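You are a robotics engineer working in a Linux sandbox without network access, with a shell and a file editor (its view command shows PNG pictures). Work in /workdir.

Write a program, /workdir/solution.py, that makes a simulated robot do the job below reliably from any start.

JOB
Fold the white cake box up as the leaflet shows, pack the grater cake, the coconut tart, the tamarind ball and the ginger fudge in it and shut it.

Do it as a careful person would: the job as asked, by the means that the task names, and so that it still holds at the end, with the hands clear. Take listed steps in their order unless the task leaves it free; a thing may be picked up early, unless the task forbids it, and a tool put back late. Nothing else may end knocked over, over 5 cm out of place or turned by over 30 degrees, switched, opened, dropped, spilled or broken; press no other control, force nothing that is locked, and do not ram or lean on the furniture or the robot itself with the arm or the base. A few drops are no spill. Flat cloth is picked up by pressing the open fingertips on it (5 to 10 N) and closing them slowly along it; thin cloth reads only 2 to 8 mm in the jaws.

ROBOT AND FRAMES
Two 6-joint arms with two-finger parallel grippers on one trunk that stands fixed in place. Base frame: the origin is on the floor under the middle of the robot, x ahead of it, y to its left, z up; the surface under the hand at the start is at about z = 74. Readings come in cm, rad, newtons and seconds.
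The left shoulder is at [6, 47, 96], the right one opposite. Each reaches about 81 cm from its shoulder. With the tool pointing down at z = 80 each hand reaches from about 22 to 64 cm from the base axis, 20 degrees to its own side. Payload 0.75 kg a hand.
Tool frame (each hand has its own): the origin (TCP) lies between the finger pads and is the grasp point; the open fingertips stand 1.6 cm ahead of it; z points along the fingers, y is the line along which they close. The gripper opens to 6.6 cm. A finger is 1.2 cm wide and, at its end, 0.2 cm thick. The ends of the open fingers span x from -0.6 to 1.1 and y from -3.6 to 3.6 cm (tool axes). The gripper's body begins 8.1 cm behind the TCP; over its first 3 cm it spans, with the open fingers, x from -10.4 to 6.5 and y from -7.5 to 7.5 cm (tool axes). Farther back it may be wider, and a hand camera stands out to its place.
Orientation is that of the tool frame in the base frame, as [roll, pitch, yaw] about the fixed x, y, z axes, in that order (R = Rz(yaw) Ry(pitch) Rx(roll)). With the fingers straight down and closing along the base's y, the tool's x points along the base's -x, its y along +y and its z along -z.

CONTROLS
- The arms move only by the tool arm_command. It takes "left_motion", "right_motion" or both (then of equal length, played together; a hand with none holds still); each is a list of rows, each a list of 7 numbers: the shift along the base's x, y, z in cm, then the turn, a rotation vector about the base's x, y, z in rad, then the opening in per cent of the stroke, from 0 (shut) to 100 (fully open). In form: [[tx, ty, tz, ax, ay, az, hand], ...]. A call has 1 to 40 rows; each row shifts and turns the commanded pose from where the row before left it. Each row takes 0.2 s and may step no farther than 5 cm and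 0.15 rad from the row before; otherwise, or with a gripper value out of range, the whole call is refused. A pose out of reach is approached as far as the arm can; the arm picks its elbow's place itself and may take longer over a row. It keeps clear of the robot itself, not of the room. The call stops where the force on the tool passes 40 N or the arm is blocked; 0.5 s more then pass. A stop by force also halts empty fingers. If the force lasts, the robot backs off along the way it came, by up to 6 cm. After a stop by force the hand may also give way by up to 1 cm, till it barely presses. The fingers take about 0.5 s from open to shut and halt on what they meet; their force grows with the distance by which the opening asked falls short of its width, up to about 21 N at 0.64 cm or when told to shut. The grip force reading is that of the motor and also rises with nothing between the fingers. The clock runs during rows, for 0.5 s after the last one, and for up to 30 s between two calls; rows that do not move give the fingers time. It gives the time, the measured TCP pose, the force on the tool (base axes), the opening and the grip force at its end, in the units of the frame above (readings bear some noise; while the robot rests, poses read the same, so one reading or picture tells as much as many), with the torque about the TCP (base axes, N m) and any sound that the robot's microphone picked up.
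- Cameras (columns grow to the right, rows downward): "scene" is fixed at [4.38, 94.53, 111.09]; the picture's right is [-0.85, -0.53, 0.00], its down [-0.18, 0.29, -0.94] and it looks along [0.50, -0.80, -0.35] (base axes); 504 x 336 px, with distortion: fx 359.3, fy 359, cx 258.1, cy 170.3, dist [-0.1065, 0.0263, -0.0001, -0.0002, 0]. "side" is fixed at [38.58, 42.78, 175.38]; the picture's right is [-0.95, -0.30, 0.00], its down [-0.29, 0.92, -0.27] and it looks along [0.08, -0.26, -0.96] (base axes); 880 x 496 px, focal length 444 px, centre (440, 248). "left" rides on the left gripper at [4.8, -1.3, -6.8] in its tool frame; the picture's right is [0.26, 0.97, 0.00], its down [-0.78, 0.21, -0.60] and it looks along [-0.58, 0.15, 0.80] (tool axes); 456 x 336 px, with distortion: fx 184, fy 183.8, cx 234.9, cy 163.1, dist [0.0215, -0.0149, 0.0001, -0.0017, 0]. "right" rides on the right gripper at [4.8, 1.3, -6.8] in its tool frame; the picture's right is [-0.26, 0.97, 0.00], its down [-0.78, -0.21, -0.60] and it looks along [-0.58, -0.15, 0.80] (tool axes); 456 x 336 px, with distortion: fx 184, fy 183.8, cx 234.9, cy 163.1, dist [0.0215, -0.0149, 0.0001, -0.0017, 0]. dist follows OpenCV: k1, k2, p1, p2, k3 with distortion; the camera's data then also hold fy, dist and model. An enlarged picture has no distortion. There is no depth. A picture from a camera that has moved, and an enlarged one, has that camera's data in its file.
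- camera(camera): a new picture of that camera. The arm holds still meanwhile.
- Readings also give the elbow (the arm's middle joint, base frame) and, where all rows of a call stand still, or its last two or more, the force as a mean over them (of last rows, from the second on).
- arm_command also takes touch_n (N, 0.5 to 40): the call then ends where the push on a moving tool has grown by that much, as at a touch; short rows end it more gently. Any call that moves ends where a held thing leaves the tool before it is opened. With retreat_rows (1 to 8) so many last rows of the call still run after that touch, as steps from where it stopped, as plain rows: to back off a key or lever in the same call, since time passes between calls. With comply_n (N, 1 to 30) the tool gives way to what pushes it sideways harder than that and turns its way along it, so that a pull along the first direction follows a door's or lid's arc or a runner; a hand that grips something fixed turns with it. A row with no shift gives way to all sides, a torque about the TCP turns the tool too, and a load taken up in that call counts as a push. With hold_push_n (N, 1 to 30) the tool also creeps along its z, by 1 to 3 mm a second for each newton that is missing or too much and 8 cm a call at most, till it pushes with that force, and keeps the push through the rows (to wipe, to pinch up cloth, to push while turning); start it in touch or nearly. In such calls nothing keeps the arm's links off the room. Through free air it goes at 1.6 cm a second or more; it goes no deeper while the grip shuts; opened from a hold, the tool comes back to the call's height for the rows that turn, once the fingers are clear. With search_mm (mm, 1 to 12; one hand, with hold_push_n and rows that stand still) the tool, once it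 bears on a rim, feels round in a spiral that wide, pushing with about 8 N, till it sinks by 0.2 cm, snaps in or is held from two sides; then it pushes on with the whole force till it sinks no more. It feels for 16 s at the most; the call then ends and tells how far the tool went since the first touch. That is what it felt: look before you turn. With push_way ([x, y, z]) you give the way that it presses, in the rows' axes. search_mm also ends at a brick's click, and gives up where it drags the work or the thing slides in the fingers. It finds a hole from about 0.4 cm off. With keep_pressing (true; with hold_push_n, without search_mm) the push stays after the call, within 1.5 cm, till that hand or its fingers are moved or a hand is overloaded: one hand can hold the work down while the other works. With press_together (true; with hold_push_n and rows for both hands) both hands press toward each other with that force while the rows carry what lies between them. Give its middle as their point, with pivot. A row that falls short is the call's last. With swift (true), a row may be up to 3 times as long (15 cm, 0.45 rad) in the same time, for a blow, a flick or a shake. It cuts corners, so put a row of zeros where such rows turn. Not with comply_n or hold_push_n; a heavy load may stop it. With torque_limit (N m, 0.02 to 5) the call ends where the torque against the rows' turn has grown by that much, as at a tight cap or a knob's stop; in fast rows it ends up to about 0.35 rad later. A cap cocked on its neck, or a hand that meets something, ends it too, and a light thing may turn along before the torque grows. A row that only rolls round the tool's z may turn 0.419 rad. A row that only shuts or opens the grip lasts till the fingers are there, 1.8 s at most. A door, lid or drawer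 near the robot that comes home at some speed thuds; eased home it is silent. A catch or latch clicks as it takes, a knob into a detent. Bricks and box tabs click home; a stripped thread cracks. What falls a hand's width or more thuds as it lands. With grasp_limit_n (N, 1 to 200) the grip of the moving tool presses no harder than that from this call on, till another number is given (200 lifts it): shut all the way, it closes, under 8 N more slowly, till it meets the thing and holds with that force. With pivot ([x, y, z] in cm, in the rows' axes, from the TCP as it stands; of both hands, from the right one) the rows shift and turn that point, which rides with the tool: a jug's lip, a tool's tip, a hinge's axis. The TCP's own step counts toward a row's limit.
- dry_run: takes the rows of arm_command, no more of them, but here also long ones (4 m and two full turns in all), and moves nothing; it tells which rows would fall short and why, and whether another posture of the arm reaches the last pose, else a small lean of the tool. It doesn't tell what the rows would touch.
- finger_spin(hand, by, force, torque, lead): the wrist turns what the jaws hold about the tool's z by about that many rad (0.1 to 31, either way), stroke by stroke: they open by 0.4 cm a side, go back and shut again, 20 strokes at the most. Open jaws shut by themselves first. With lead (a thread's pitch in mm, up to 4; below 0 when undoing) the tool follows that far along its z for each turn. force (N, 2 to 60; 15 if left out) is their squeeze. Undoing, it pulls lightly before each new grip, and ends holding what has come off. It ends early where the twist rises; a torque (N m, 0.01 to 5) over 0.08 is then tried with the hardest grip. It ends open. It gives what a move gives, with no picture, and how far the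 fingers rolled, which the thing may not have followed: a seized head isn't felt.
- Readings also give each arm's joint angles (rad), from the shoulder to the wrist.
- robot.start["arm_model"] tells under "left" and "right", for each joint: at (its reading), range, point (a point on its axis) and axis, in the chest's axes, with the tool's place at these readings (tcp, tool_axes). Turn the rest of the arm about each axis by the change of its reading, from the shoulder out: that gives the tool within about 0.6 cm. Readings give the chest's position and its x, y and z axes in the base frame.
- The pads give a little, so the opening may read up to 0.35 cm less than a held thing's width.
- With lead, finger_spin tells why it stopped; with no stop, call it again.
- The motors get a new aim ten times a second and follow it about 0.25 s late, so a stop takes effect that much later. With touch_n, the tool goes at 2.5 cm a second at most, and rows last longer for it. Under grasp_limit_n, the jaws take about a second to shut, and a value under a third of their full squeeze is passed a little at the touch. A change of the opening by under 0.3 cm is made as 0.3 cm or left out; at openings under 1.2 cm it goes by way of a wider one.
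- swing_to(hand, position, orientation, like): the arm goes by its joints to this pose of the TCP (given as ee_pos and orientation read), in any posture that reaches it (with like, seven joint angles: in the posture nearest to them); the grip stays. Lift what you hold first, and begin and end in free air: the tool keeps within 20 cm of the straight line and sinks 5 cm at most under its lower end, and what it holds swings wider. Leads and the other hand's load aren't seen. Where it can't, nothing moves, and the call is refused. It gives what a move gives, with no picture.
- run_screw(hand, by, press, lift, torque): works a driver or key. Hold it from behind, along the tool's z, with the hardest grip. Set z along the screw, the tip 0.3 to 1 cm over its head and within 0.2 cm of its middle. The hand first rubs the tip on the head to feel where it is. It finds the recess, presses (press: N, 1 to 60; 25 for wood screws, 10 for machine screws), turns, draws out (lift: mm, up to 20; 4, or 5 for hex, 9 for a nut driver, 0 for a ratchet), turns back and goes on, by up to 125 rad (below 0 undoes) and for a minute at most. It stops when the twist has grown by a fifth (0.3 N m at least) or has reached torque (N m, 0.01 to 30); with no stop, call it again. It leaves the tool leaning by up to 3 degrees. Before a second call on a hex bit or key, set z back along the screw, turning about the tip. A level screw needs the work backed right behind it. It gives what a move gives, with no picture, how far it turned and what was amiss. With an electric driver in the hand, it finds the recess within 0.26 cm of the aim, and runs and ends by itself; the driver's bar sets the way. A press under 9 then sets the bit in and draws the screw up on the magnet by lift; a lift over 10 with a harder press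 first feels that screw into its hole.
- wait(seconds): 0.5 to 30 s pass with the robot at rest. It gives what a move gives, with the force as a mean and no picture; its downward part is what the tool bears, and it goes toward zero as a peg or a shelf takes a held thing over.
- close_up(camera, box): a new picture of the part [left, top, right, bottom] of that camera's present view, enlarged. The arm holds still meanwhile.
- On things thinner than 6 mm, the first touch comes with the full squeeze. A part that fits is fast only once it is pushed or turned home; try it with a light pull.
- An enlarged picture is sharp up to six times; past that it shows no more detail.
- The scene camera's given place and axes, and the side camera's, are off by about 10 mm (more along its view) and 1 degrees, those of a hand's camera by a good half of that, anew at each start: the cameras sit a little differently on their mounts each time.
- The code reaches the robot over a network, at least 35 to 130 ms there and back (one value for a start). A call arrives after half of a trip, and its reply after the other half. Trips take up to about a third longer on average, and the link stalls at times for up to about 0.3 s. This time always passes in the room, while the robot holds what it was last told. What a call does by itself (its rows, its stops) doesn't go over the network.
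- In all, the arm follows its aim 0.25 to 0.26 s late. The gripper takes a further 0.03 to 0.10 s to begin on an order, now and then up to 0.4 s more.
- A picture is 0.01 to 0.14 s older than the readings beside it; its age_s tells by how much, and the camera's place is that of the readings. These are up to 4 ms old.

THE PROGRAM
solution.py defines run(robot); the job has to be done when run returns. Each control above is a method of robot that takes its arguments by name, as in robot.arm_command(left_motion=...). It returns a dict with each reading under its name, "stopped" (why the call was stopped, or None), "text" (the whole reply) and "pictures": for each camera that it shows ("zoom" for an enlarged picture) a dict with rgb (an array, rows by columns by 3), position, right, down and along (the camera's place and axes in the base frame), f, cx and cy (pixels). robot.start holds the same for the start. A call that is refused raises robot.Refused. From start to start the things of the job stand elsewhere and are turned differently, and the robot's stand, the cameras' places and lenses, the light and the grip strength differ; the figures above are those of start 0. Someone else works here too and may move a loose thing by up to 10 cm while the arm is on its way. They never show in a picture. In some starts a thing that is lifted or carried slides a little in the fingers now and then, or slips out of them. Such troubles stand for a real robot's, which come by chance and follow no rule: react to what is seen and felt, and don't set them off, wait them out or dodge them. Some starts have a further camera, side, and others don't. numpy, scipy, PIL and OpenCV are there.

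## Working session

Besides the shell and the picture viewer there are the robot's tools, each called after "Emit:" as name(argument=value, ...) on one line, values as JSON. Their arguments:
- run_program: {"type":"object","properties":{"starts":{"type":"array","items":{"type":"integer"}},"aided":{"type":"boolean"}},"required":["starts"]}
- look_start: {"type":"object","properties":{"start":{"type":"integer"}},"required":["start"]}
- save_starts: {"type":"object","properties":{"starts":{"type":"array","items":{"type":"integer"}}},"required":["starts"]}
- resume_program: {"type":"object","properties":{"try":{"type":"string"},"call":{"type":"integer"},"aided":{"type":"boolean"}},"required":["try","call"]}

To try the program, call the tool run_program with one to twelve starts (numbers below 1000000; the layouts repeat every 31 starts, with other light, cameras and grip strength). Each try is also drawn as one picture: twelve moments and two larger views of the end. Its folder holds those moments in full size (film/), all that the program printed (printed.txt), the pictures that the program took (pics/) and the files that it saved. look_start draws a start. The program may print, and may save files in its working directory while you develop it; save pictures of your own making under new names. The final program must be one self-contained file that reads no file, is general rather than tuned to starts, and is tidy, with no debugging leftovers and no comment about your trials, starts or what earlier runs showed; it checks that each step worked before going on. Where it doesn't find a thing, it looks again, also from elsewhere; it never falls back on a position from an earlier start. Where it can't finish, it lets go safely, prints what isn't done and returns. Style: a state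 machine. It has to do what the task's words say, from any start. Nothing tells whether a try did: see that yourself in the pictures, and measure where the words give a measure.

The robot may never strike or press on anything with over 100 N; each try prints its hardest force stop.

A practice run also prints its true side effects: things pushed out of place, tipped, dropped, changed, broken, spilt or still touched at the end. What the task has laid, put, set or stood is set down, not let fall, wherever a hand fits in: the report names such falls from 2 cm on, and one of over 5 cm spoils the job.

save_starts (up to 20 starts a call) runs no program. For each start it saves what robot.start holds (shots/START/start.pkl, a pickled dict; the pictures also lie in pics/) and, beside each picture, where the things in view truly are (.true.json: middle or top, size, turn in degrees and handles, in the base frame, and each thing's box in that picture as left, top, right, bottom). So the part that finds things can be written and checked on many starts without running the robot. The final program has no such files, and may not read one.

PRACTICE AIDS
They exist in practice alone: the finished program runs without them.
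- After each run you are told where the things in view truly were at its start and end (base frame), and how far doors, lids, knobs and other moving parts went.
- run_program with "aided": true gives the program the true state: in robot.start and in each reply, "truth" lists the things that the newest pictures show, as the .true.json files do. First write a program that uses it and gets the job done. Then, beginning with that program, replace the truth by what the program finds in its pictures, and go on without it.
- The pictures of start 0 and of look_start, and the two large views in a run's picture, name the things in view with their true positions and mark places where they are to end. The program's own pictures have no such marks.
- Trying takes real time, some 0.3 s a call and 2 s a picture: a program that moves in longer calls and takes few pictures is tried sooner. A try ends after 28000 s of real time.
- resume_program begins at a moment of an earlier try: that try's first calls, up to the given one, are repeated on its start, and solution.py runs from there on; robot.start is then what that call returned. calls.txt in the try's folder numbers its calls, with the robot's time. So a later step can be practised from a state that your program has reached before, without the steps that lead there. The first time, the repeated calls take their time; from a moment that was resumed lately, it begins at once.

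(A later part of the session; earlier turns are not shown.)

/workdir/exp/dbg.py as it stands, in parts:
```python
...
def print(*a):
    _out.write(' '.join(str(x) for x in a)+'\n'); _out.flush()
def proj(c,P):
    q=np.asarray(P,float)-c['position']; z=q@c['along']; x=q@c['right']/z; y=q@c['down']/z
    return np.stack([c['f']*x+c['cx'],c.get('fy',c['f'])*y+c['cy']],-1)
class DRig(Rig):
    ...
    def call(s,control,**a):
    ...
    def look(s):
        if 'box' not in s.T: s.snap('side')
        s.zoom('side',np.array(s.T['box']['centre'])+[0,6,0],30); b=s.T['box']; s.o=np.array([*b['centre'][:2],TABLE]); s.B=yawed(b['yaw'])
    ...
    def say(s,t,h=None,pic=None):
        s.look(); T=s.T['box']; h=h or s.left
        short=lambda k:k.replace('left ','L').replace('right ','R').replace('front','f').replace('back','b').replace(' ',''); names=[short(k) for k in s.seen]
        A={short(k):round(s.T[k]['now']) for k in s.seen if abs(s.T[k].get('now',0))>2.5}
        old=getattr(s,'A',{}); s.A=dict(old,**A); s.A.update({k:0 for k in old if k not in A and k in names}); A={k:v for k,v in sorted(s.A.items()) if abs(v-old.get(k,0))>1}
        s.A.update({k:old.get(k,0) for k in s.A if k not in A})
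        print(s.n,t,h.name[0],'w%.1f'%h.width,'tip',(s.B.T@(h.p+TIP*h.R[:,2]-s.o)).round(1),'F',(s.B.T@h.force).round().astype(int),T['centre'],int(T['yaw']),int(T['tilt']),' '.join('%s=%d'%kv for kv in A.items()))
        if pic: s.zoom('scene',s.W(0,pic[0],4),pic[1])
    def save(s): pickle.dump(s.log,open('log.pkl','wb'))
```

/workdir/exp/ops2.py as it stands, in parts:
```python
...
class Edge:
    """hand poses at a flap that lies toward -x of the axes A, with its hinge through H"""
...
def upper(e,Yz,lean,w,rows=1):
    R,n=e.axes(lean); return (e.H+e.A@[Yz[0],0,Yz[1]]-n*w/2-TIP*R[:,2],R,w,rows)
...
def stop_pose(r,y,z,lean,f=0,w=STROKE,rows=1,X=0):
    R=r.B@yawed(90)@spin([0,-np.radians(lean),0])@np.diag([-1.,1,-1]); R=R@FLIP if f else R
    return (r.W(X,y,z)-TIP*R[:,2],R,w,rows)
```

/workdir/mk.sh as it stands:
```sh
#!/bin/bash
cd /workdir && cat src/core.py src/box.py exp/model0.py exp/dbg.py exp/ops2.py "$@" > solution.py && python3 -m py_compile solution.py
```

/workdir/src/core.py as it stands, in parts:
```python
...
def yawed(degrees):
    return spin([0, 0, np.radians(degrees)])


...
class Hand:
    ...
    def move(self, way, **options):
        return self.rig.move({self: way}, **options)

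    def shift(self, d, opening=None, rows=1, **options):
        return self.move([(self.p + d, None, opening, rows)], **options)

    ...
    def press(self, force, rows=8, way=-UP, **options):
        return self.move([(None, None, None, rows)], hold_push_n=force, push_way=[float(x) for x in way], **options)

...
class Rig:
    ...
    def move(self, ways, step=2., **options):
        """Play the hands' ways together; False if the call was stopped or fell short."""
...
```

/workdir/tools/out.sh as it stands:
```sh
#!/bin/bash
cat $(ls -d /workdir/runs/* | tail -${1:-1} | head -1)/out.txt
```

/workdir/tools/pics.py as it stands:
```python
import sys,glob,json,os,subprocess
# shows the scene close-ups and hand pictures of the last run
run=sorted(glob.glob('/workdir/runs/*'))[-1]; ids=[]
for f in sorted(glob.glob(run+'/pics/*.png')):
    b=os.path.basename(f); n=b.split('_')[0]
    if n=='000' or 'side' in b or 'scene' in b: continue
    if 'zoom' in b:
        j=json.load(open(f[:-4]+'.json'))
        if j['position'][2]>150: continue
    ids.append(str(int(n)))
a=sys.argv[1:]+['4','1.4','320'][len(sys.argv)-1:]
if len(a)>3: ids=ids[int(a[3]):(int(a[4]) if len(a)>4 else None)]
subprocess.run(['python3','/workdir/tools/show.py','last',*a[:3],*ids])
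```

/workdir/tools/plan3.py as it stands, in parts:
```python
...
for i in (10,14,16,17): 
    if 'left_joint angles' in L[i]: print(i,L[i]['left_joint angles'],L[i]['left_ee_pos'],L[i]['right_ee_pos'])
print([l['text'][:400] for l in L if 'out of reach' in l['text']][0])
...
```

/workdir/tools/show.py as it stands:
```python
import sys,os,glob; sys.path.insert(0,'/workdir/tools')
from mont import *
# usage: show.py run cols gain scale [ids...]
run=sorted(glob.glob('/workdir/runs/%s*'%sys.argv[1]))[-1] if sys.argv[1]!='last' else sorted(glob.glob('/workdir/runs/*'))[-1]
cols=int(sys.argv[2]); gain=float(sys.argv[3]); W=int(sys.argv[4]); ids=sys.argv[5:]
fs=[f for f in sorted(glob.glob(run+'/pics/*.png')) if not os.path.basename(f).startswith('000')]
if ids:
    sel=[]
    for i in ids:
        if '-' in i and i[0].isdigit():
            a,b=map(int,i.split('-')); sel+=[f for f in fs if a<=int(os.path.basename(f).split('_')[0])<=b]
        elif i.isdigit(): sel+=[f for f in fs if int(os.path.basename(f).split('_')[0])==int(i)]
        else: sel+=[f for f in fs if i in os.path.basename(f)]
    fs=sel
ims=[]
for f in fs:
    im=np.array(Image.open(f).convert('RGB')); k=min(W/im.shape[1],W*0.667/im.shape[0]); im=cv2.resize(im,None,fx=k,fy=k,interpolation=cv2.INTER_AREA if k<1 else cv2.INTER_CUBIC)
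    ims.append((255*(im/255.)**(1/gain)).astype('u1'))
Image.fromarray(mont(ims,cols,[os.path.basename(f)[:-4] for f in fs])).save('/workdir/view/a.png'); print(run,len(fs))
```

View /workdir/view/a.png

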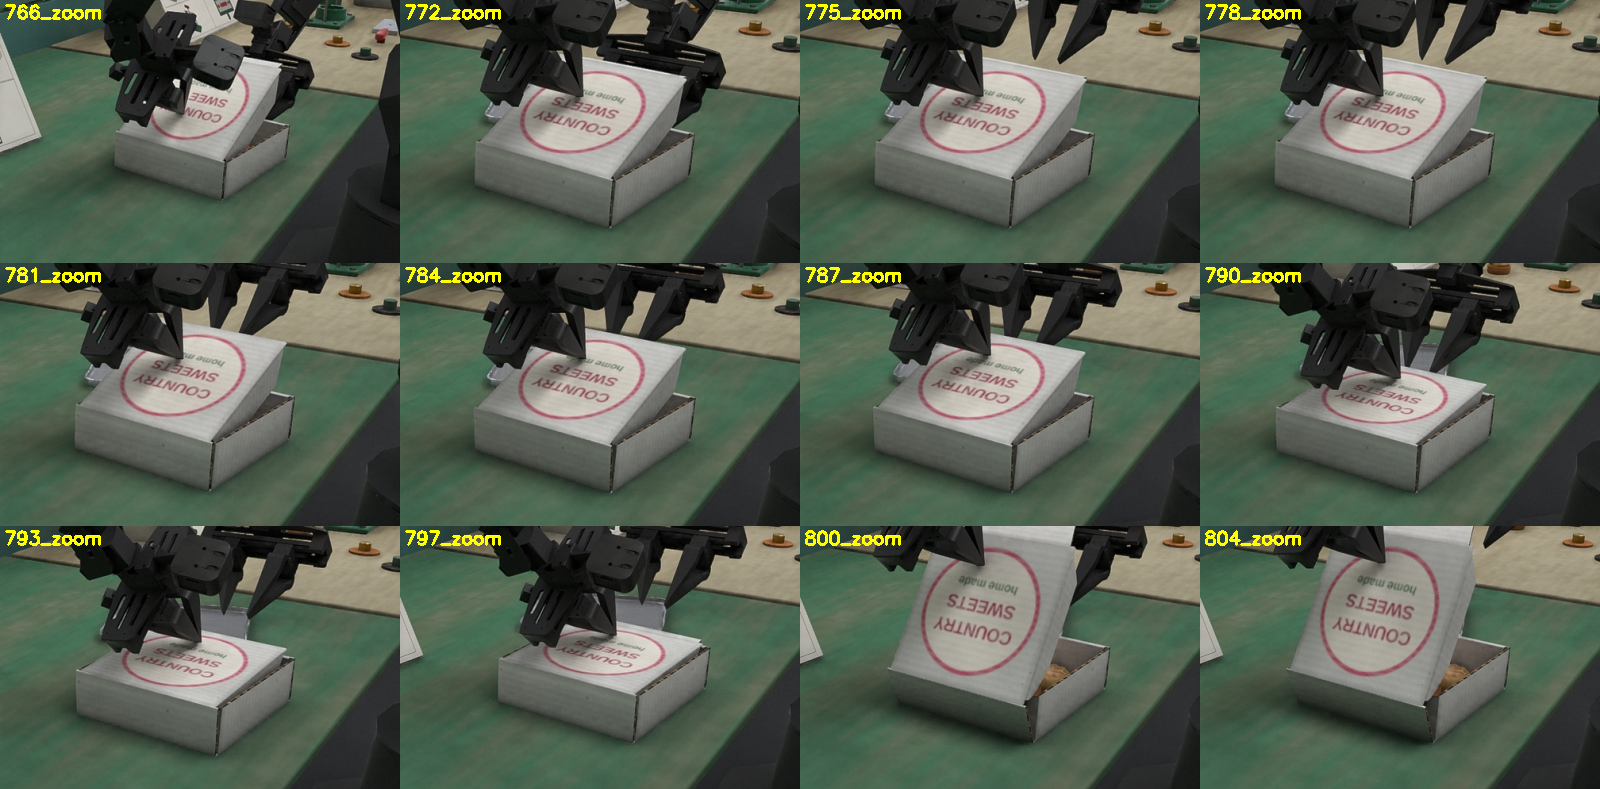

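```bash
cd /workdir; cat > exp/e77.py <<'E'
def run(robot):
    r=DRig(robot); r.look(); h=r.left; g=r.right; h.opening=0; g.opening=6.6; print(h.q)
    e=Edge(r.o,r.B@yawed(270),-15)
    def L(la,YB=9.0,lean=35,w=6,rows=5):
        t=np.radians(lean); YA=YB-w*np.cos(t); z=5.09+(8.65-YA)*np.tan(np.radians(90-la))+.25-.55
        return upper(e,(-YA,z),lean,w,rows)
    G=lambda y,z,rows=4:stop_pose(r,y+.9,z+.3,48,w=3,rows=rows)
    h.move([L(60,9.6,rows=8),L(67,9.2)]); r.say('lowered',pic=(-2,14)); print(h.q)
    g.move([G(-14,4.5),G(-14,11.5)]); r.say('back',g,pic=(-2,14))
    for p in ((-11,11),(-9.3,9.8),(-8.1,8.9),(-6.8,8.6),(-6.,8.4)): g.move([G(*p)]); r.say('tuck %s'%(p,),g,pic=(-2,14))
    r.move({h:[L(82,9.2,rows=8)],g:[G(-6.8,6.3,8)]}); r.say('in',g,pic=(-2,14))
    g.move([G(-12,8)]); r.say('out',g,pic=(-2,14))
    h.move([L(90,9.2)]); r.say('down',pic=(0,14)); h.press(8,8); r.say('pressed',pic=(0,14)); print('MARK',r.n); h.shift(r.B@[0,8,10]); r.say('off',pic=(0,14)); r.right.shift(r.B@[0,-4,6]); r.call('wait',seconds=30); r.say('end',pic=(0,14))
    r.save()
E
./mk.sh exp/e77.py
```

```text
(no output)
```

Emit:
resume_program(try="104_start0", call=692, aided=true)

```text
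start 0: the program ran to its end; ended at 1115 s after 43 calls; force stops 0; side effects: none; picture: runs/107_start0/film.png
truly, at the start (base frame, cm): white cake box middle [41.0, 19.8, 74.1], turned 17.0 degrees; grater cake middle [45.0, -8.2, 75.5], turned -69.0 degrees; white cake box inside top [41.0, 19.9, 74.3], turned 17.0 degrees; coconut tart middle [47.3, -15.9, 75.4], turned -73.0 degrees; tamarind ball middle [53.0, -5.7, 75.7], turned -73.0 degrees; ginger fudge middle [55.4, -13.4, 75.4], turned 7.0 degrees; white cake box left side middle [30.9, 16.7, 74.1], turned to 0.0 degrees (shut 90.0, open 0.0); white cake box left front ear middle [34.1, 5.9, 74.1], turned to -0.0 degrees (shut 90.0, open 0.0); white cake box front wall middle [44.2, 9.1, 74.1], turned to -0.0 degrees (shut 90.0, open 0.0); white cake box wall top middle [45.0, 6.4, 74.1], turned to -0.0 degrees (shut 90.0, open 0.0); white cake box left back ear middle [27.7, 27.3, 74.1], turned to 0.0 degrees (shut 90.0, open 0.0); cooling tray middle [50.2, -10.8, 74.6], turned -73.0 degrees; white cake box inner wall middle [45.8, 3.8, 74.1], turned to 0.0 degrees (shut 90.0, open 0.0); white cake box back wall middle [37.9, 30.4, 74.1], turned to -0.0 degrees (shut 90.0, open 0.0); white cake box right side middle [51.2, 22.8, 74.1], turned to 0.0 degrees (shut 90.0, open 0.0); white cake box right front ear middle [54.4, 12.0, 74.1], turned to -0.0 degrees (shut 90.0, open 0.0)
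truly, at the end (base frame, cm): white cake box middle [37.6, 11.4, 74.1], turned -8.0 degrees; grater cake middle [40.2, 6.6, 75.4], turned -100.0 degrees; white cake box inside top [37.6, 11.6, 74.3], turned -8.0 degrees; coconut tart middle [34.4, 7.6, 75.3], turned -67.0 degrees; tamarind ball middle [41.2, 12.6, 75.6], turned -65.0 degrees; ginger fudge middle [35.3, 13.4, 75.3], turned 83.0 degrees; white cake box lid middle [39.1, 22.1, 85.9], turned to 49.5 degrees (shut 90.0, open 0.0); white cake box right lid wing middle [46.2, 19.2, 86.0], turned to 97.0 degrees (shut 90.0, open 0.0); white cake box lid flap middle [38.9, 20.6, 95.9], turned to 4.3 degrees (shut 90.0, open 0.0); white cake box left lid wing middle [31.4, 21.2, 86.0], turned to 96.8 degrees (shut 90.0, open 0.0); white cake box wall top middle [36.5, 3.1, 79.1], turned to 84.3 degrees (shut 90.0, open 0.0); white cake box back wall middle [39.0, 21.6, 76.0], turned to 48.2 degrees (shut 90.0, open 0.0); white cake box right back ear middle [44.1, 19.0, 76.6], turned to 87.4 degrees (shut 90.0, open 0.0); white cake box left back ear middle [33.4, 20.4, 76.6], turned to 88.7 degrees (shut 90.0, open 0.0); white cake box front wall middle [36.5, 2.8, 76.6], turned to 89.4 degrees (shut 90.0, open 0.0); white cake box inner wall middle [36.6, 3.5, 76.7], turned to 94.9 degrees (shut 90.0, open 0.0)
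truly, parts that move: white cake box left side turns from 90 (shut) to 0 (open) degrees: 0 at the start, 0 to 89.1 on the way, 89.1 at the end; white cake box left front ear turns from 90 (shut) to 0 (open) degrees: -0 at the start, -0 to -0 on the way, -0 at the end; white cake box front wall turns from 90 (shut) to 0 (open) degrees: -0 at the start, -0 to 89.5 on the way, 89.4 at the end; white cake box wall top turns from 90 (shut) to 0 (open) degrees: -0 at the start, -0 to 84.3 on the way, 84.3 at the end; white cake box left back ear turns from 90 (shut) to 0 (open) degrees: 0 at the start, 0 to 93.3 on the way, 88.7 at the end; white cake box inner wall turns from 90 (shut) to 0 (open) degrees: 0 at the start, 0 to 94.9 on the way, 94.9 at the end; white cake box back wall turns from 90 (shut) to 0 (open) degrees: -0 at the start, -0 to 90.6 on the way, 48.2 at the end; white cake box right side turns from 90 (shut) to 0 (open) degrees: 0 at the start, 0 to 90 on the way, 90 at the end
```

```bash
cd /workdir; tools/out.sh; python3 tools/pics.py 5 1.0 320
```

```text
[0.5  0.46 1.94 1.03 0.76 2.71]
4 lowered l w6.0 tip [0.6 6.4 6.5] F [-11   9  15] [37.8, 11.1, 74.1] -8 0 Llidwing=98 Lside=89 Rlidwing=98 Rside=90 bwall=91 fwall=90 innerwall=95 lid=52 lidflap=38 walltop=84
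[0.42 0.59 1.71 0.78 1.08 2.87]
8 back r w3.0 tip [ -0.1 -13.   11.1] F [ 0  0 -6] [37.9, 11.0, 74.1] -8 0 
11 tuck (-11, 11) r w3.0 tip [ -0.1 -10.1  11.5] F [ -5 -10   3] [37.9, 11.0, 74.1] -8 0 
14 tuck (-9.3, 9.8) r w3.0 tip [-0.  -8.3 10.1] F [-4 -9  4] [37.9, 10.9, 74.1] -8 0 
17 tuck (-8.1, 8.9) r w3.0 tip [-0.  -7.2  9. ] F [-4 -9  4] [37.9, 10.9, 74.1] -8 0 
20 tuck (-6.8, 8.6) r w3.0 tip [-0.  -6.   8.8] F [ -4 -10   3] [38.0, 10.9, 74.1] -8 0 
23 tuck (-6.0, 8.4) r w3.0 tip [ 0.1 -5.3  8.5] F [ -5 -13   4] [38.0, 10.9, 74.1] -8 0 
26 in r w2.9 tip [ 0.2 -6.3  6.3] F [ 1 -5  4] [38.0, 10.9, 74.2] -8 0 bwall=84 lid=69 lidflap=23
29 out r w3.0 tip [ -0.2 -10.8   8.3] F [ 3  9 -8] [37.6, 11.2, 74.1] -8 0 bwall=87 lid=88 lidflap=-34
32 down l w6.1 tip [-0.   6.5  3.1] F [-13   4   9] [37.6, 11.2, 74.1] -8 0 bwall=89 lid=90 lidflap=-15
35 pressed l w6.1 tip [0.  6.4 3. ] F [-12   4  12] [37.6, 11.2, 74.1] -8 0 
MARK 36
38 off l w6.0 tip [ 0.1 14.4 12.3] F [-3 -1 -6] [37.6, 11.4, 74.1] -8 0 bwall=87 lid=84 lidflap=4
42 end l w6.0 tip [ 0.4 14.5 13. ] F [ 4  0 -3] [37.6, 11.4, 74.1] -8 0 bwall=48 lid=50
/workdir/runs/107_start0 14
```

View /workdir/view/a.png

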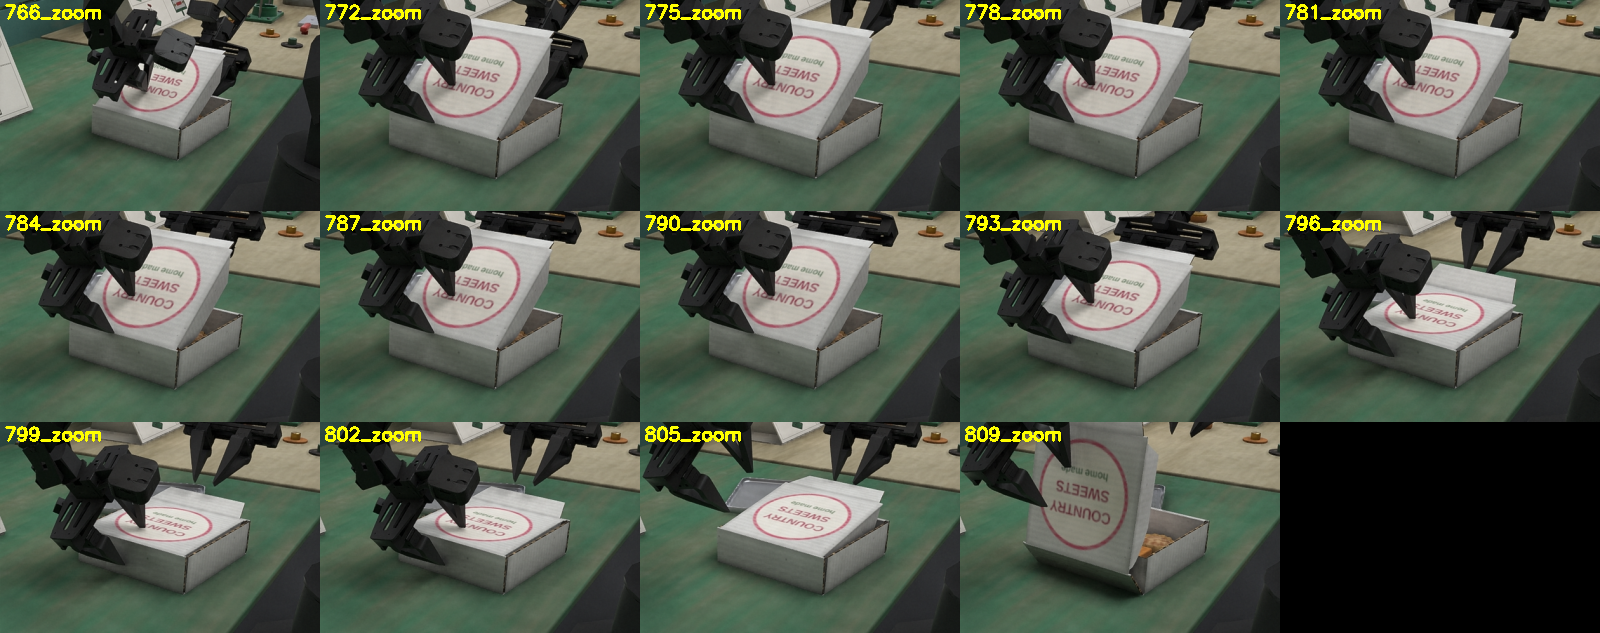

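```bash
cd /workdir; cat > exp/e77.py <<'E'
def run(robot):
    r=DRig(robot); r.look(); h=r.left; g=r.right; h.opening=0; g.opening=6.6; print(h.q)
    e=Edge(r.o,r.B@yawed(270),-15)
    def L(la,YB=9.0,lean=35,w=6.6,rows=5):
        t=np.radians(lean); YA=YB-w*np.cos(t); z=5.09+(8.65-YA)*np.tan(np.radians(90-la))+.25-.55
        return upper(e,(-YA,z),lean,w,rows)
    G=lambda y,z,rows=4:stop_pose(r,y+.9,z+.3,48,w=3,rows=rows)
    h.move([L(56,10.6,22,rows=8),L(62,10.3,30),L(67,9.5)]); r.say('lowered',pic=(-2,14)); print(h.q)
    if r.T['lid']['now']<62: return
    g.move([G(-14,4.5),G(-14,11.5)]); r.say('back',g,pic=(-2,14))
    for p in ((-11,11),(-9.3,9.8),(-8.1,8.9),(-6.8,8.6),(-6.,8.4)): g.move([G(*p)]); r.say('tuck %s'%(p,),g,pic=(-2,14))
    r.move({h:[L(82,9.5,rows=8)],g:[G(-6.8,6.3,8)]}); r.say('in',g,pic=(-2,14))
    g.move([G(-12,8)]); r.say('out',g,pic=(-2,14))
    h.move([L(90,9.5)]); r.say('down',pic=(0,14)); h.press(8,8); r.say('pressed',pic=(0,14)); print('MARK',r.n); h.shift(r.B@[0,8,10]); r.say('off',pic=(0,14)); r.right.shift(r.B@[0,-4,6]); r.call('wait',seconds=30); r.say('end',pic=(0,14))
    r.save()
E
./mk.sh exp/e77.py
```

```text
(no output)
```

Emit:
resume_program(try="104_start0", call=692, aided=true)

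```text
start 0: the program ran to its end; ended at 1061 s after 6 calls; force stops 0; side effects: sweet box front is still touched; sweet box lid is still touched; picture: runs/108_start0/film.png
truly, at the start (base frame, cm): white cake box middle [41.0, 19.8, 74.1], turned 17.0 degrees; grater cake middle [45.0, -8.2, 75.5], turned -69.0 degrees; white cake box inside top [41.0, 19.9, 74.3], turned 17.0 degrees; coconut tart middle [47.3, -15.9, 75.4], turned -73.0 degrees; tamarind ball middle [53.0, -5.7, 75.7], turned -73.0 degrees; ginger fudge middle [55.4, -13.4, 75.4], turned 7.0 degrees; white cake box left side middle [30.9, 16.7, 74.1], turned to 0.0 degrees (shut 90.0, open 0.0); white cake box left front ear middle [34.1, 5.9, 74.1], turned to -0.0 degrees (shut 90.0, open 0.0); white cake box front wall middle [44.2, 9.1, 74.1], turned to -0.0 degrees (shut 90.0, open 0.0); white cake box wall top middle [45.0, 6.4, 74.1], turned to -0.0 degrees (shut 90.0, open 0.0); white cake box left back ear middle [27.7, 27.3, 74.1], turned to 0.0 degrees (shut 90.0, open 0.0); cooling tray middle [50.2, -10.8, 74.6], turned -73.0 degrees; white cake box inner wall middle [45.8, 3.8, 74.1], turned to 0.0 degrees (shut 90.0, open 0.0); white cake box back wall middle [37.9, 30.4, 74.1], turned to -0.0 degrees (shut 90.0, open 0.0); white cake box right side middle [51.2, 22.8, 74.1], turned to 0.0 degrees (shut 90.0, open 0.0); white cake box right front ear middle [54.4, 12.0, 74.1], turned to -0.0 degrees (shut 90.0, open 0.0)
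truly, at the end (base frame, cm): white cake box middle [37.8, 11.1, 74.1], turned -8.0 degrees; coconut tart middle [34.6, 7.3, 75.3], turned -67.0 degrees; ginger fudge middle [35.5, 13.1, 75.3], turned 83.0 degrees; white cake box wall top middle [36.7, 2.8, 79.1], turned to 84.3 degrees (shut 90.0, open 0.0); white cake box front wall middle [36.7, 2.5, 76.6], turned to 89.4 degrees (shut 90.0, open 0.0); white cake box inner wall middle [36.8, 3.2, 76.7], turned to 94.9 degrees (shut 90.0, open 0.0); white cake box lid middle [38.1, 13.3, 84.1], turned to 51.5 degrees (shut 90.0, open 0.0); white cake box back wall middle [39.0, 19.7, 76.6], turned to 90.5 degrees (shut 90.0, open 0.0); white cake box right lid wing middle [45.3, 10.9, 82.8], turned to 97.7 degrees (shut 90.0, open 0.0); white cake box left back ear middle [33.5, 19.9, 76.6], turned to 93.3 degrees (shut 90.0, open 0.0); white cake box left lid wing middle [30.6, 12.9, 82.8], turned to 97.7 degrees (shut 90.0, open 0.0); white cake box lid flap middle [37.0, 4.9, 89.1], turned to 38.1 degrees (shut 90.0, open 0.0); white cake box right side middle [45.9, 10.0, 76.6], turned to 90.0 degrees (shut 90.0, open 0.0); white cake box left side middle [29.7, 12.2, 76.6], turned to 88.9 degrees (shut 90.0, open 0.0); cooling tray middle [50.1, -10.8, 74.6], turned -73.0 degrees; leaflet middle [74.0, 35.0, 87.3], turned -99.0 degrees
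truly, parts that move: white cake box left side turns from 90 (shut) to 0 (open) degrees: 0 at the start, 0 to 88.9 on the way, 88.9 at the end; white cake box left front ear turns from 90 (shut) to 0 (open) degrees: -0 at the start, -0 to -0 on the way, -0 at the end; white cake box front wall turns from 90 (shut) to 0 (open) degrees: -0 at the start, -0 to 89.5 on the way, 89.4 at the end; white cake box wall top turns from 90 (shut) to 0 (open) degrees: -0 at the start, -0 to 84.3 on the way, 84.3 at the end; white cake box left back ear turns from 90 (shut) to 0 (open) degrees: 0 at the start, 0 to 93.3 on the way, 93.3 at the end; white cake box inner wall turns from 90 (shut) to 0 (open) degrees: 0 at the start, 0 to 94.9 on the way, 94.9 at the end; white cake box back wall turns from 90 (shut) to 0 (open) degrees: -0 at the start, -0 to 90.6 on the way, 90.5 at the end; white cake box right side turns from 90 (shut) to 0 (open) degrees: 0 at the start, 0 to 90 on the way, 90 at the end
```

```bash
cd /workdir; tools/out.sh; python3 tools/pics.py 5 1.0 320
```

```text
[0.5  0.46 1.94 1.03 0.76 2.71]
  ! 3 left  n: row 7 (row 7: joint 6 at its end (1 is at the shoulder); short by 0.2 cm and 0.07 rad)
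4 lowered l w5.8 tip [0.3 6.1 7.4] F [-10   4   4] [37.8, 11.1, 74.1] -8 0 Llidwing=98 Lside=89 Rlidwing=98 Rside=90 bwall=90 fwall=89 innerwall=95 lid=52 lidflap=38 walltop=84
[0.5  0.52 1.73 0.63 1.   3.05]
/workdir/runs/108_start0 2
```

View /workdir/view/a.png

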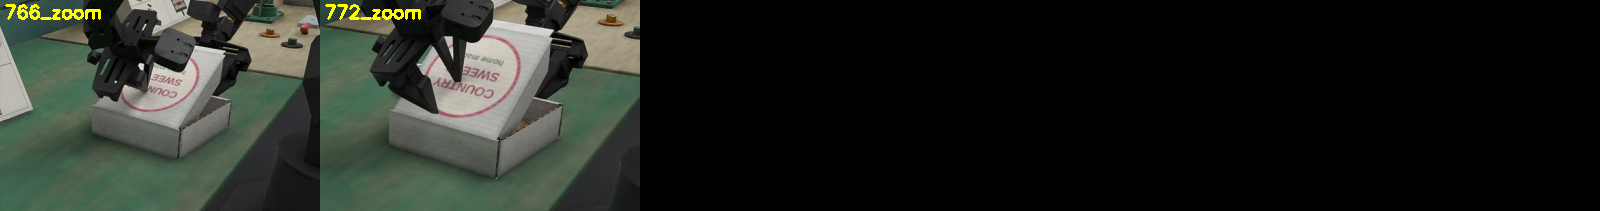

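```bash
cd /workdir; sed -i 's/L(56,10.6,22,rows=8),L(62,10.3,30),L(67,9.5)/L(54,10.8,rows=8),L(62,10.6),L(67,9.6)/' exp/e77.py; ./mk.sh exp/e77.py
```

```text
(no output)
```

Emit:
resume_program(try="104_start0", call=692, aided=true)

```text
start 0: the program ran to its end; ended at 1063 s after 6 calls; force stops 0; side effects: sweet box front is still touched; sweet box lid is still touched; picture: runs/109_start0/film.png
truly, at the start (base frame, cm): white cake box middle [41.0, 19.8, 74.1], turned 17.0 degrees; grater cake middle [45.0, -8.2, 75.5], turned -69.0 degrees; white cake box inside top [41.0, 19.9, 74.3], turned 17.0 degrees; coconut tart middle [47.3, -15.9, 75.4], turned -73.0 degrees; tamarind ball middle [53.0, -5.7, 75.7], turned -73.0 degrees; ginger fudge middle [55.4, -13.4, 75.4], turned 7.0 degrees; white cake box left side middle [30.9, 16.7, 74.1], turned to 0.0 degrees (shut 90.0, open 0.0); white cake box left front ear middle [34.1, 5.9, 74.1], turned to -0.0 degrees (shut 90.0, open 0.0); white cake box front wall middle [44.2, 9.1, 74.1], turned to -0.0 degrees (shut 90.0, open 0.0); white cake box wall top middle [45.0, 6.4, 74.1], turned to -0.0 degrees (shut 90.0, open 0.0); white cake box left back ear middle [27.7, 27.3, 74.1], turned to 0.0 degrees (shut 90.0, open 0.0); cooling tray middle [50.2, -10.8, 74.6], turned -73.0 degrees; white cake box inner wall middle [45.8, 3.8, 74.1], turned to 0.0 degrees (shut 90.0, open 0.0); white cake box back wall middle [37.9, 30.4, 74.1], turned to -0.0 degrees (shut 90.0, open 0.0); white cake box right side middle [51.2, 22.8, 74.1], turned to 0.0 degrees (shut 90.0, open 0.0); white cake box right front ear middle [54.4, 12.0, 74.1], turned to -0.0 degrees (shut 90.0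, open 0.0)
truly, at the end (base frame, cm): white cake box middle [37.8, 11.1, 74.1], turned -8.0 degrees; coconut tart middle [34.5, 7.3, 75.3], turned -67.0 degrees; white cake box wall top middle [36.7, 2.8, 79.1], turned to 84.2 degrees (shut 90.0, open 0.0); white cake box front wall middle [36.7, 2.5, 76.6], turned to 89.5 degrees (shut 90.0, open 0.0); white cake box inner wall middle [36.8, 3.2, 76.7], turned to 94.9 degrees (shut 90.0, open 0.0); white cake box back wall middle [39.0, 19.7, 76.6], turned to 90.5 degrees (shut 90.0, open 0.0); white cake box lid middle [38.1, 12.7, 83.3], turned to 58.2 degrees (shut 90.0, open 0.0); white cake box left back ear middle [33.5, 19.9, 76.6], turned to 93.3 degrees (shut 90.0, open 0.0); white cake box lid flap middle [36.9, 3.9, 87.3], turned to 38.1 degrees (shut 90.0, open 0.0); white cake box right lid wing middle [45.3, 10.5, 81.8], turned to 97.7 degrees (shut 90.0, open 0.0); white cake box right side middle [45.9, 10.0, 76.6], turned to 90.0 degrees (shut 90.0, open 0.0); white cake box left lid wing middle [30.5, 12.5, 81.8], turned to 97.6 degrees (shut 90.0, open 0.0); white cake box left side middle [29.7, 12.2, 76.6], turned to 88.9 degrees (shut 90.0, open 0.0); cooling tray middle [50.1, -10.8, 74.6], turned -73.0 degrees; leaflet middle [74.0, 35.0, 87.3], turned -99.0 degrees
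truly, parts that move: white cake box left side turns from 90 (shut) to 0 (open) degrees: 0 at the start, 0 to 88.9 on the way, 88.9 at the end; white cake box left front ear turns from 90 (shut) to 0 (open) degrees: -0 at the start, -0 to -0 on the way, -0 at the end; white cake box front wall turns from 90 (shut) to 0 (open) degrees: -0 at the start, -0 to 89.5 on the way, 89.5 at the end; white cake box wall top turns from 90 (shut) to 0 (open) degrees: -0 at the start, -0 to 84.3 on the way, 84.2 at the end; white cake box left back ear turns from 90 (shut) to 0 (open) degrees: 0 at the start, 0 to 93.3 on the way, 93.3 at the end; white cake box inner wall turns from 90 (shut) to 0 (open) degrees: 0 at the start, 0 to 94.9 on the way, 94.9 at the end; white cake box back wall turns from 90 (shut) to 0 (open) degrees: -0 at the start, -0 to 90.6 on the way, 90.5 at the end; white cake box right side turns from 90 (shut) to 0 (open) degrees: 0 at the start, 0 to 90 on the way, 90 at the end
```

```bash
cd /workdir; tools/out.sh; python3 tools/pics.py 5 1.0 320
```

```text
[0.5  0.46 1.94 1.03 0.76 2.71]
4 lowered l w6.6 tip [0.4 6.6 5.7] F [-9  6  6] [37.8, 11.1, 74.1] -8 0 Llidwing=98 Lside=89 Rlidwing=98 Rside=90 bwall=90 fwall=90 innerwall=95 lid=58 lidflap=38 walltop=84
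[0.42 0.61 1.72 0.78 1.06 2.85]
/workdir/runs/109_start0 2
```

View /workdir/view/a.png

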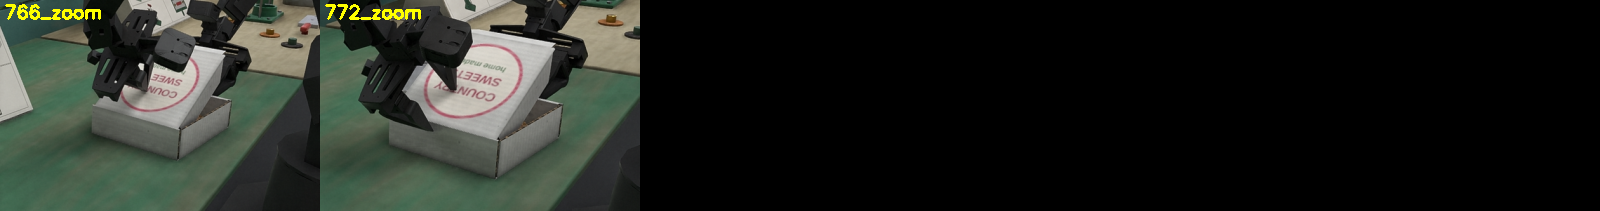

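```bash
cd /workdir; sed -i 's/+.25-.55/+.25-1.25/' exp/e77.py; ./mk.sh exp/e77.py
```

```text
(no output)
```

Emit:
resume_program(try="104_start0", call=692, aided=true)

```text
start 0: the program ran to its end; ended at 1115 s after 43 calls; force stops 0; side effects: none; picture: runs/110_start0/film.png
truly, at the start (base frame, cm): white cake box middle [41.0, 19.8, 74.1], turned 17.0 degrees; grater cake middle [45.0, -8.2, 75.5], turned -69.0 degrees; white cake box inside top [41.0, 19.9, 74.3], turned 17.0 degrees; coconut tart middle [47.3, -15.9, 75.4], turned -73.0 degrees; tamarind ball middle [53.0, -5.7, 75.7], turned -73.0 degrees; ginger fudge middle [55.4, -13.4, 75.4], turned 7.0 degrees; white cake box left side middle [30.9, 16.7, 74.1], turned to 0.0 degrees (shut 90.0, open 0.0); white cake box left front ear middle [34.1, 5.9, 74.1], turned to -0.0 degrees (shut 90.0, open 0.0); white cake box front wall middle [44.2, 9.1, 74.1], turned to -0.0 degrees (shut 90.0, open 0.0); white cake box wall top middle [45.0, 6.4, 74.1], turned to -0.0 degrees (shut 90.0, open 0.0); white cake box left back ear middle [27.7, 27.3, 74.1], turned to 0.0 degrees (shut 90.0, open 0.0); cooling tray middle [50.2, -10.8, 74.6], turned -73.0 degrees; white cake box inner wall middle [45.8, 3.8, 74.1], turned to 0.0 degrees (shut 90.0, open 0.0); white cake box back wall middle [37.9, 30.4, 74.1], turned to -0.0 degrees (shut 90.0, open 0.0); white cake box right side middle [51.2, 22.8, 74.1], turned to 0.0 degrees (shut 90.0, open 0.0); white cake box right front ear middle [54.4, 12.0, 74.1], turned to -0.0 degrees (shut 90.0, open 0.0)
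truly, at the end (base frame, cm): white cake box middle [37.6, 11.8, 74.1], turned -7.0 degrees; white cake box back wall middle [38.8, 20.5, 76.6], turned to 87.6 degrees (shut 90.0, open 0.0); white cake box wall top middle [36.6, 3.5, 79.1], turned to 84.3 degrees (shut 90.0, open 0.0); white cake box left back ear middle [33.3, 20.7, 76.6], turned to 89.6 degrees (shut 90.0, open 0.0); white cake box front wall middle [36.5, 3.2, 76.6], turned to 89.4 degrees (shut 90.0, open 0.0); white cake box inner wall middle [36.6, 3.9, 76.7], turned to 94.9 degrees (shut 90.0, open 0.0); white cake box lid flap middle [36.7, 4.3, 76.4], turned to 85.0 degrees (shut 90.0, open 0.0); white cake box lid middle [37.7, 12.5, 78.7], turned to 94.7 degrees (shut 90.0, open 0.0); white cake box right lid wing middle [45.1, 11.3, 76.8], turned to 97.1 degrees (shut 90.0, open 0.0); white cake box right side middle [45.7, 10.7, 76.6], turned to 90.0 degrees (shut 90.0, open 0.0); white cake box left lid wing middle [30.3, 13.2, 76.8], turned to 96.9 degrees (shut 90.0, open 0.0); white cake box left side middle [29.5, 12.8, 76.6], turned to 89.6 degrees (shut 90.0, open 0.0); cooling tray middle [50.1, -10.8, 74.6], turned -73.0 degrees; leaflet middle [74.0, 35.0, 87.3], turned -99.0 degrees
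truly, parts that move: white cake box left side turns from 90 (shut) to 0 (open) degrees: 0 at the start, 0 to 89.6 on the way, 89.6 at the end; white cake box left front ear turns from 90 (shut) to 0 (open) degrees: -0 at the start, -0 to -0 on the way, -0 at the end; white cake box front wall turns from 90 (shut) to 0 (open) degrees: -0 at the start, -0 to 89.5 on the way, 89.4 at the end; white cake box wall top turns from 90 (shut) to 0 (open) degrees: -0 at the start, -0 to 84.3 on the way, 84.3 at the end; white cake box left back ear turns from 90 (shut) to 0 (open) degrees: 0 at the start, 0 to 93.3 on the way, 89.6 at the end; white cake box inner wall turns from 90 (shut) to 0 (open) degrees: 0 at the start, 0 to 94.9 on the way, 94.9 at the end; white cake box back wall turns from 90 (shut) to 0 (open) degrees: -0 at the start, -0 to 90.6 on the way, 87.6 at the end; white cake box right side turns from 90 (shut) to 0 (open) degrees: 0 at the start, 0 to 90 on the way, 90 at the end
```

```bash
cd /workdir; tools/out.sh; python3 tools/pics.py 5 1.0 320
```

```text
[0.5  0.46 1.94 1.03 0.76 2.71]
4 lowered l w6.5 tip [0.4 6.6 5. ] F [-9  6  6] [37.8, 11.1, 74.1] -8 0 Llidwing=98 Lside=89 Rlidwing=98 Rside=90 bwall=91 fwall=90 innerwall=95 lid=65 lidflap=38 walltop=84
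[0.42 0.63 1.71 0.78 1.06 2.84]
8 back r w3.0 tip [  0.  -12.9  11.1] F [ 0  0 -5] [37.8, 11.0, 74.1] -8 0 
11 tuck (-11, 11) r w3.0 tip [ -0.1 -10.2  11.5] F [-5 -8  3] [37.8, 11.0, 74.1] -8 0 
14 tuck (-9.3, 9.8) r w3.0 tip [ 0.1 -8.5 10.1] F [-3 -9  4] [37.8, 11.0, 74.1] -8 0 lidflap=67
17 tuck (-8.1, 8.9) r w3.0 tip [ 0.1 -7.3  9. ] F [ -4 -11   4] [37.8, 11.0, 74.1] -8 0 bwall=88 lid=69 lidflap=94
20 tuck (-6.8, 8.6) r w3.0 tip [-0.1 -6.   8.7] F [ -3 -12   3] [37.9, 11.0, 74.1] -8 0 lidflap=123
23 tuck (-6.0, 8.4) r w3.0 tip [-0.1 -5.1  8.5] F [ -5 -11   3] [37.9, 11.0, 74.1] -8 0 lidflap=138
26 in r w3.0 tip [ 0.1 -6.1  6.4] F [ 1 -1  2] [37.7, 11.1, 74.1] -8 0 bwall=86 lid=80 lidflap=133
29 out r w3.0 tip [  0.1 -11.    8.6] F [ 5 10 -6] [37.5, 11.4, 74.1] -8 0 lid=90 lidflap=89
32 down l w6.6 tip [0.2 6.4 2.6] F [-15   3  14] [37.6, 11.4, 74.1] -8 0 bwall=88 lid=94 lidflap=86
35 pressed l w6.6 tip [0.2 6.3 2.6] F [-13   4  12] [37.6, 11.4, 74.1] -8 0 
MARK 36
38 off l w6.6 tip [ 0.6 14.1 11.9] F [-3 -1 -6] [37.6, 11.8, 74.1] -7 0 
42 end l w6.6 tip [ 0.9 14.2 12.7] F [ 2  1 -3] [37.6, 11.8, 74.1] -7 0 
/workdir/runs/110_start0 14
```

View /workdir/view/a.png

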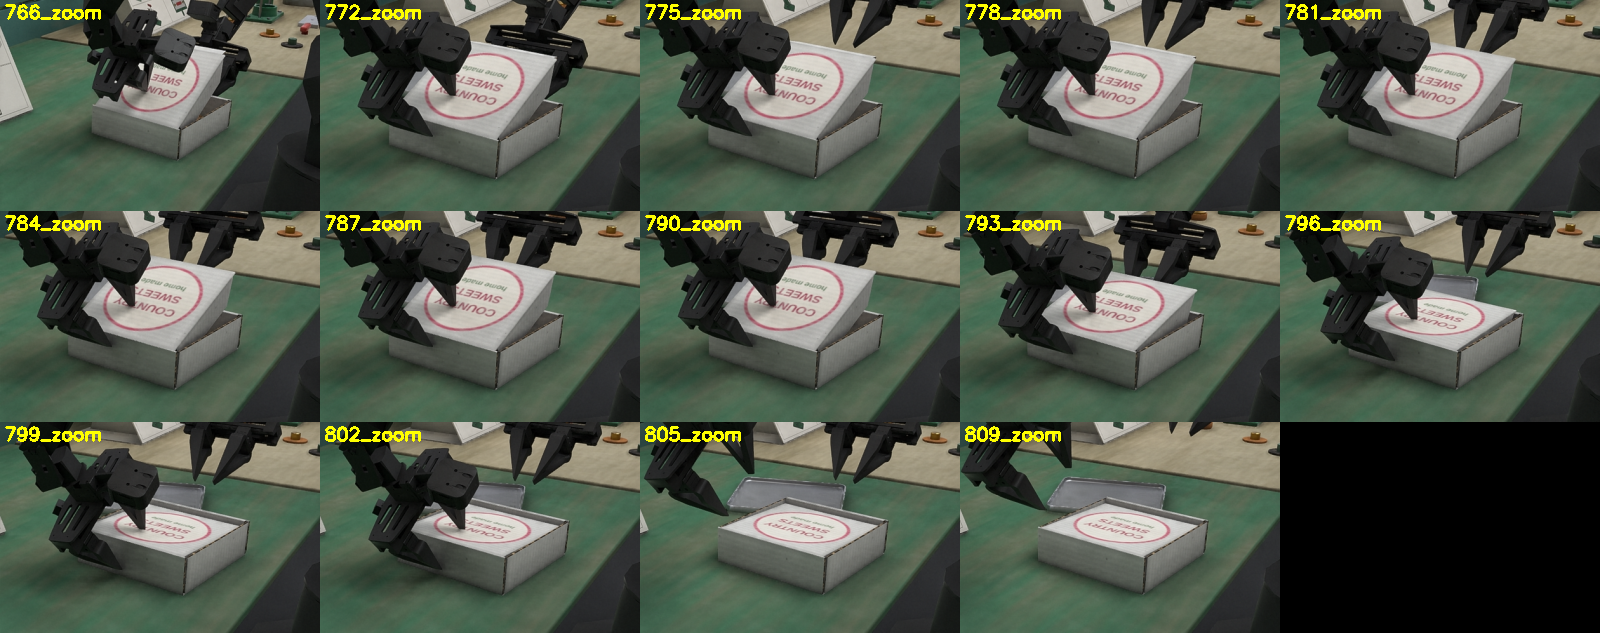

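```bash
cd /workdir; ls tools; ls shots/0 shots/0/pics; python3 - <<'E'
import pickle,numpy as np,cv2
np.set_printoptions(precision=2,suppress=True,linewidth=200)
ims=[]
for s in range(31):
    st=pickle.load(open(f'shots/{s}/start.pkl','rb')); P=st['pictures']; c=P['scene']
    print(s,list(P),np.array(c['position']).round(0),np.array(c['along']),c['rgb'].shape[:2],round(c['f']),P['left']['rgb'].shape[:2],round(P['left']['f']),np.array(st['left_ee_pos']).round(),np.array(st['right_ee_pos']).round())
    im=cv2.resize(c['rgb'][...,::-1],(320,214)); cv2.putText(im,str(s),(4,18),0,.6,(0,255,255),2); ims.append(im)
ims+=[ims[0]*0]*(36-len(ims))
cv2.imwrite('view/a.png',np.vstack([np.hstack(ims[i:i+6]) for i in range(0,36,6)]))
print({k:v for k,v in P['left'].items() if k!='rgb'})
E
```

```text
cal.py
edges.py
layouts.py
mont.py
out.sh
pics.py
plan1.py
plan2.py
plan3.py
reach.py
show.py
topview.py
shots/0:
pics
start.pkl

shots/0/pics:
000_left.json
000_left.png
000_left.true.json
000_right.json
000_right.png
000_right.true.json
000_scene.json
000_scene.png
000_scene.true.json
000_side.json
000_side.png
000_side.true.json
0 ['scene', 'right', 'left', 'side'] [  4.  95. 111.] [ 0.5  -0.8  -0.35] (336, 504) 359 (336, 456) 184 [33. 13. 99.] [ 34. -10.  99.]
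1 ['scene', 'right', 'left', 'side'] [ -8.  89. 124.] [ 0.48 -0.74 -0.47] (336, 504) 365 (336, 456) 184 [ 42.  31. 103.] [ 27.  -9. 106.]
2 ['scene', 'right', 'left', 'side'] [ 20. 132. 133.] [ 0.2  -0.89 -0.41] (336, 504) 413 (336, 456) 184 [42. 23. 97.] [ 28.  -7. 106.]
3 ['scene', 'right', 'left', 'side'] [ 19. 105. 113.] [ 0.38 -0.86 -0.34] (336, 504) 394 (336, 456) 184 [ 37.  19. 103.] [ 33. -12.  99.]
4 ['scene', 'right', 'left', 'side'] [  0.  93. 119.] [ 0.53 -0.74 -0.4 ] (336, 504) 379 (336, 456) 184 [40. 25. 99.] [ 27. -10. 107.]
5 ['scene', 'right', 'left', 'side'] [ 24.  89. 133.] [ 0.34 -0.76 -0.56] (336, 504) 334 (336, 456) 184 [ 31.  17. 105.] [ 35. -69. 101.]
6 ['scene', 'right', 'left', 'side'] [  3. 138. 123.] [ 0.33 -0.89 -0.33] (336, 504) 413 (336, 456) 184 [ 37.  19. 100.] [ 39. -16.  97.]
7 ['scene', 'right', 'left', 'side'] [  2. 122. 140.] [ 0.37 -0.81 -0.46] (336, 504) 413 (336, 456) 184 [ 37.  20. 100.] [35. -6. 97.]
8 ['scene', 'right', 'left', 'side'] [ -3. 138. 120.] [ 0.39 -0.87 -0.3 ] (336, 504) 413 (336, 456) 184 [43. 24. 97.] [ 34.  -9. 102.]
9 ['scene', 'right', 'left', 'side'] [ 29. 109. 122.] [ 0.24 -0.86 -0.45] (336, 504) 381 (336, 456) 184 [39. 22. 99.] [ 35.  -4. 101.]
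10 ['scene', 'right', 'left', 'side'] [ 27. -63. 106.] [ 0.16  0.96 -0.24] (336, 504) 413 (336, 456) 184 [ 43.  28. 103.] [ 34. -10. 100.]
11 ['scene', 'right', 'left', 'side'] [ 51. -62. 123.] [-0.12  0.88 -0.46] (336, 504) 395 (336, 456) 184 [43. 36. 97.] [ 29.  -5. 107.]
12 ['scene', 'right', 'left', 'side'] [-16. -30. 122.] [ 0.73  0.52 -0.45] (336, 504) 413 (336, 456) 184 [ 38.  18. 100.] [ 28.  -8. 107.]
13 ['scene', 'right', 'left', 'side'] [-17. -32. 105.] [ 0.76  0.61 -0.22] (336, 504) 413 (336, 456) 184 [36. 21. 98.] [ 28.  -6. 105.]
14 ['scene', 'right', 'left', 'side'] [ -4.  99. 111.] [ 0.57 -0.76 -0.3 ] (336, 504) 406 (336, 456) 184 [ 33.  14. 104.] [ 33. -12. 100.]
15 ['scene', 'right', 'left', 'side'] [ 12.  89. 131.] [ 0.41 -0.74 -0.53] (336, 504) 337 (336, 456) 184 [33. 14. 99.] [ 33. -71. 102.]
16 ['scene', 'right', 'left', 'side'] [ 26. -62. 106.] [ 0.15  0.96 -0.23] (336, 504) 413 (336, 456) 184 [ 43.  25. 100.] [ 34.  -8. 103.]
17 ['scene', 'right', 'left', 'side'] [ -5. 103. 124.] [ 0.51 -0.73 -0.45] (336, 504) 376 (336, 456) 184 [ 42.  41. 108.] [35. -3. 98.]
18 ['scene', 'right', 'left', 'side'] [ -5. 100. 106.] [ 0.67 -0.71 -0.22] (336, 504) 413 (336, 456) 184 [ 41.  36. 105.] [ 29.  -5. 103.]
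19 ['scene', 'right', 'left', 'side'] [ 20. 135. 126.] [ 0.26 -0.9  -0.34] (336, 504) 413 (336, 456) 184 [40. 23. 97.] [ 34. -11. 104.]
20 ['scene', 'right', 'left', 'side'] [-10. -45. 111.] [ 0.64  0.7  -0.3 ] (336, 504) 413 (336, 456) 184 [37. 19. 98.] [ 40. -11.  97.]
21 ['scene', 'right', 'left', 'side'] [-10. -29. 107.] [ 0.72  0.65 -0.24] (336, 504) 413 (336, 456) 184 [ 42.  40. 100.] [ 29.  -3. 105.]
22 ['scene', 'right', 'left', 'side'] [ 23. 101. 108.] [ 0.34 -0.89 -0.31] (336, 504) 360 (336, 456) 184 [36. 21. 97.] [ 33. -71.  97.]
23 ['scene', 'right', 'left', 'side'] [ 25. -56. 120.] [ 0.14  0.89 -0.44] (336, 504) 413 (336, 456) 184 [ 35.  22. 106.] [35. -8. 97.]
24 ['scene', 'right', 'left', 'side'] [ -1. 134. 118.] [ 0.4  -0.87 -0.28] (336, 504) 413 (336, 456) 184 [ 43.  27. 101.] [ 35.  -7. 100.]
25 ['scene', 'right', 'left', 'side'] [ 18. -54. 126.] [ 0.25  0.82 -0.52] (336, 504) 406 (336, 456) 184 [ 32.  15. 102.] [ 27. -10. 107.]
26 ['scene', 'right', 'left', 'side'] [ 12. -62. 115.] [ 0.35  0.86 -0.37] (336, 504) 413 (336, 456) 184 [ 33.  14. 100.] [ 34. -11. 105.]
27 ['scene', 'right', 'left', 'side'] [ 17. 106. 125.] [ 0.32 -0.81 -0.49] (336, 504) 334 (336, 456) 184 [ 42.  32. 105.] [ 37. -65.  96.]
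28 ['scene', 'right', 'left', 'side'] [ 15. 104. 106.] [ 0.37 -0.89 -0.27] (336, 504) 387 (336, 456) 184 [ 38.  26. 101.] [35. -7. 97.]
29 ['scene', 'right', 'left', 'side'] [ -5. 135. 131.] [ 0.42 -0.83 -0.37] (336, 504) 413 (336, 456) 184 [ 41.  32. 103.] [ 28.  -7. 106.]
30 ['scene', 'right', 'left', 'side'] [  9.  96. 123.] [ 0.42 -0.78 -0.46] (336, 504) 361 (336, 456) 184 [ 40.  26. 105.] [ 34.  -9. 100.]
{'position': array([ 34.81,  24.57, 111.32]), 'right': array([-0.25,  0.97,  0.01]), 'down': array([0.78, 0.2 , 0.59]), 'along': array([ 0.57,  0.16, -0.81]), 'f': 184.0, 'cx': 234.9, 'cy': 163.1, 'fy': 183.8, 'dist': array([ 0.02, -0.01,  0.  , -0.  ,  0.  ]), 'model': 'radial', 'age_s': 0.051}
```

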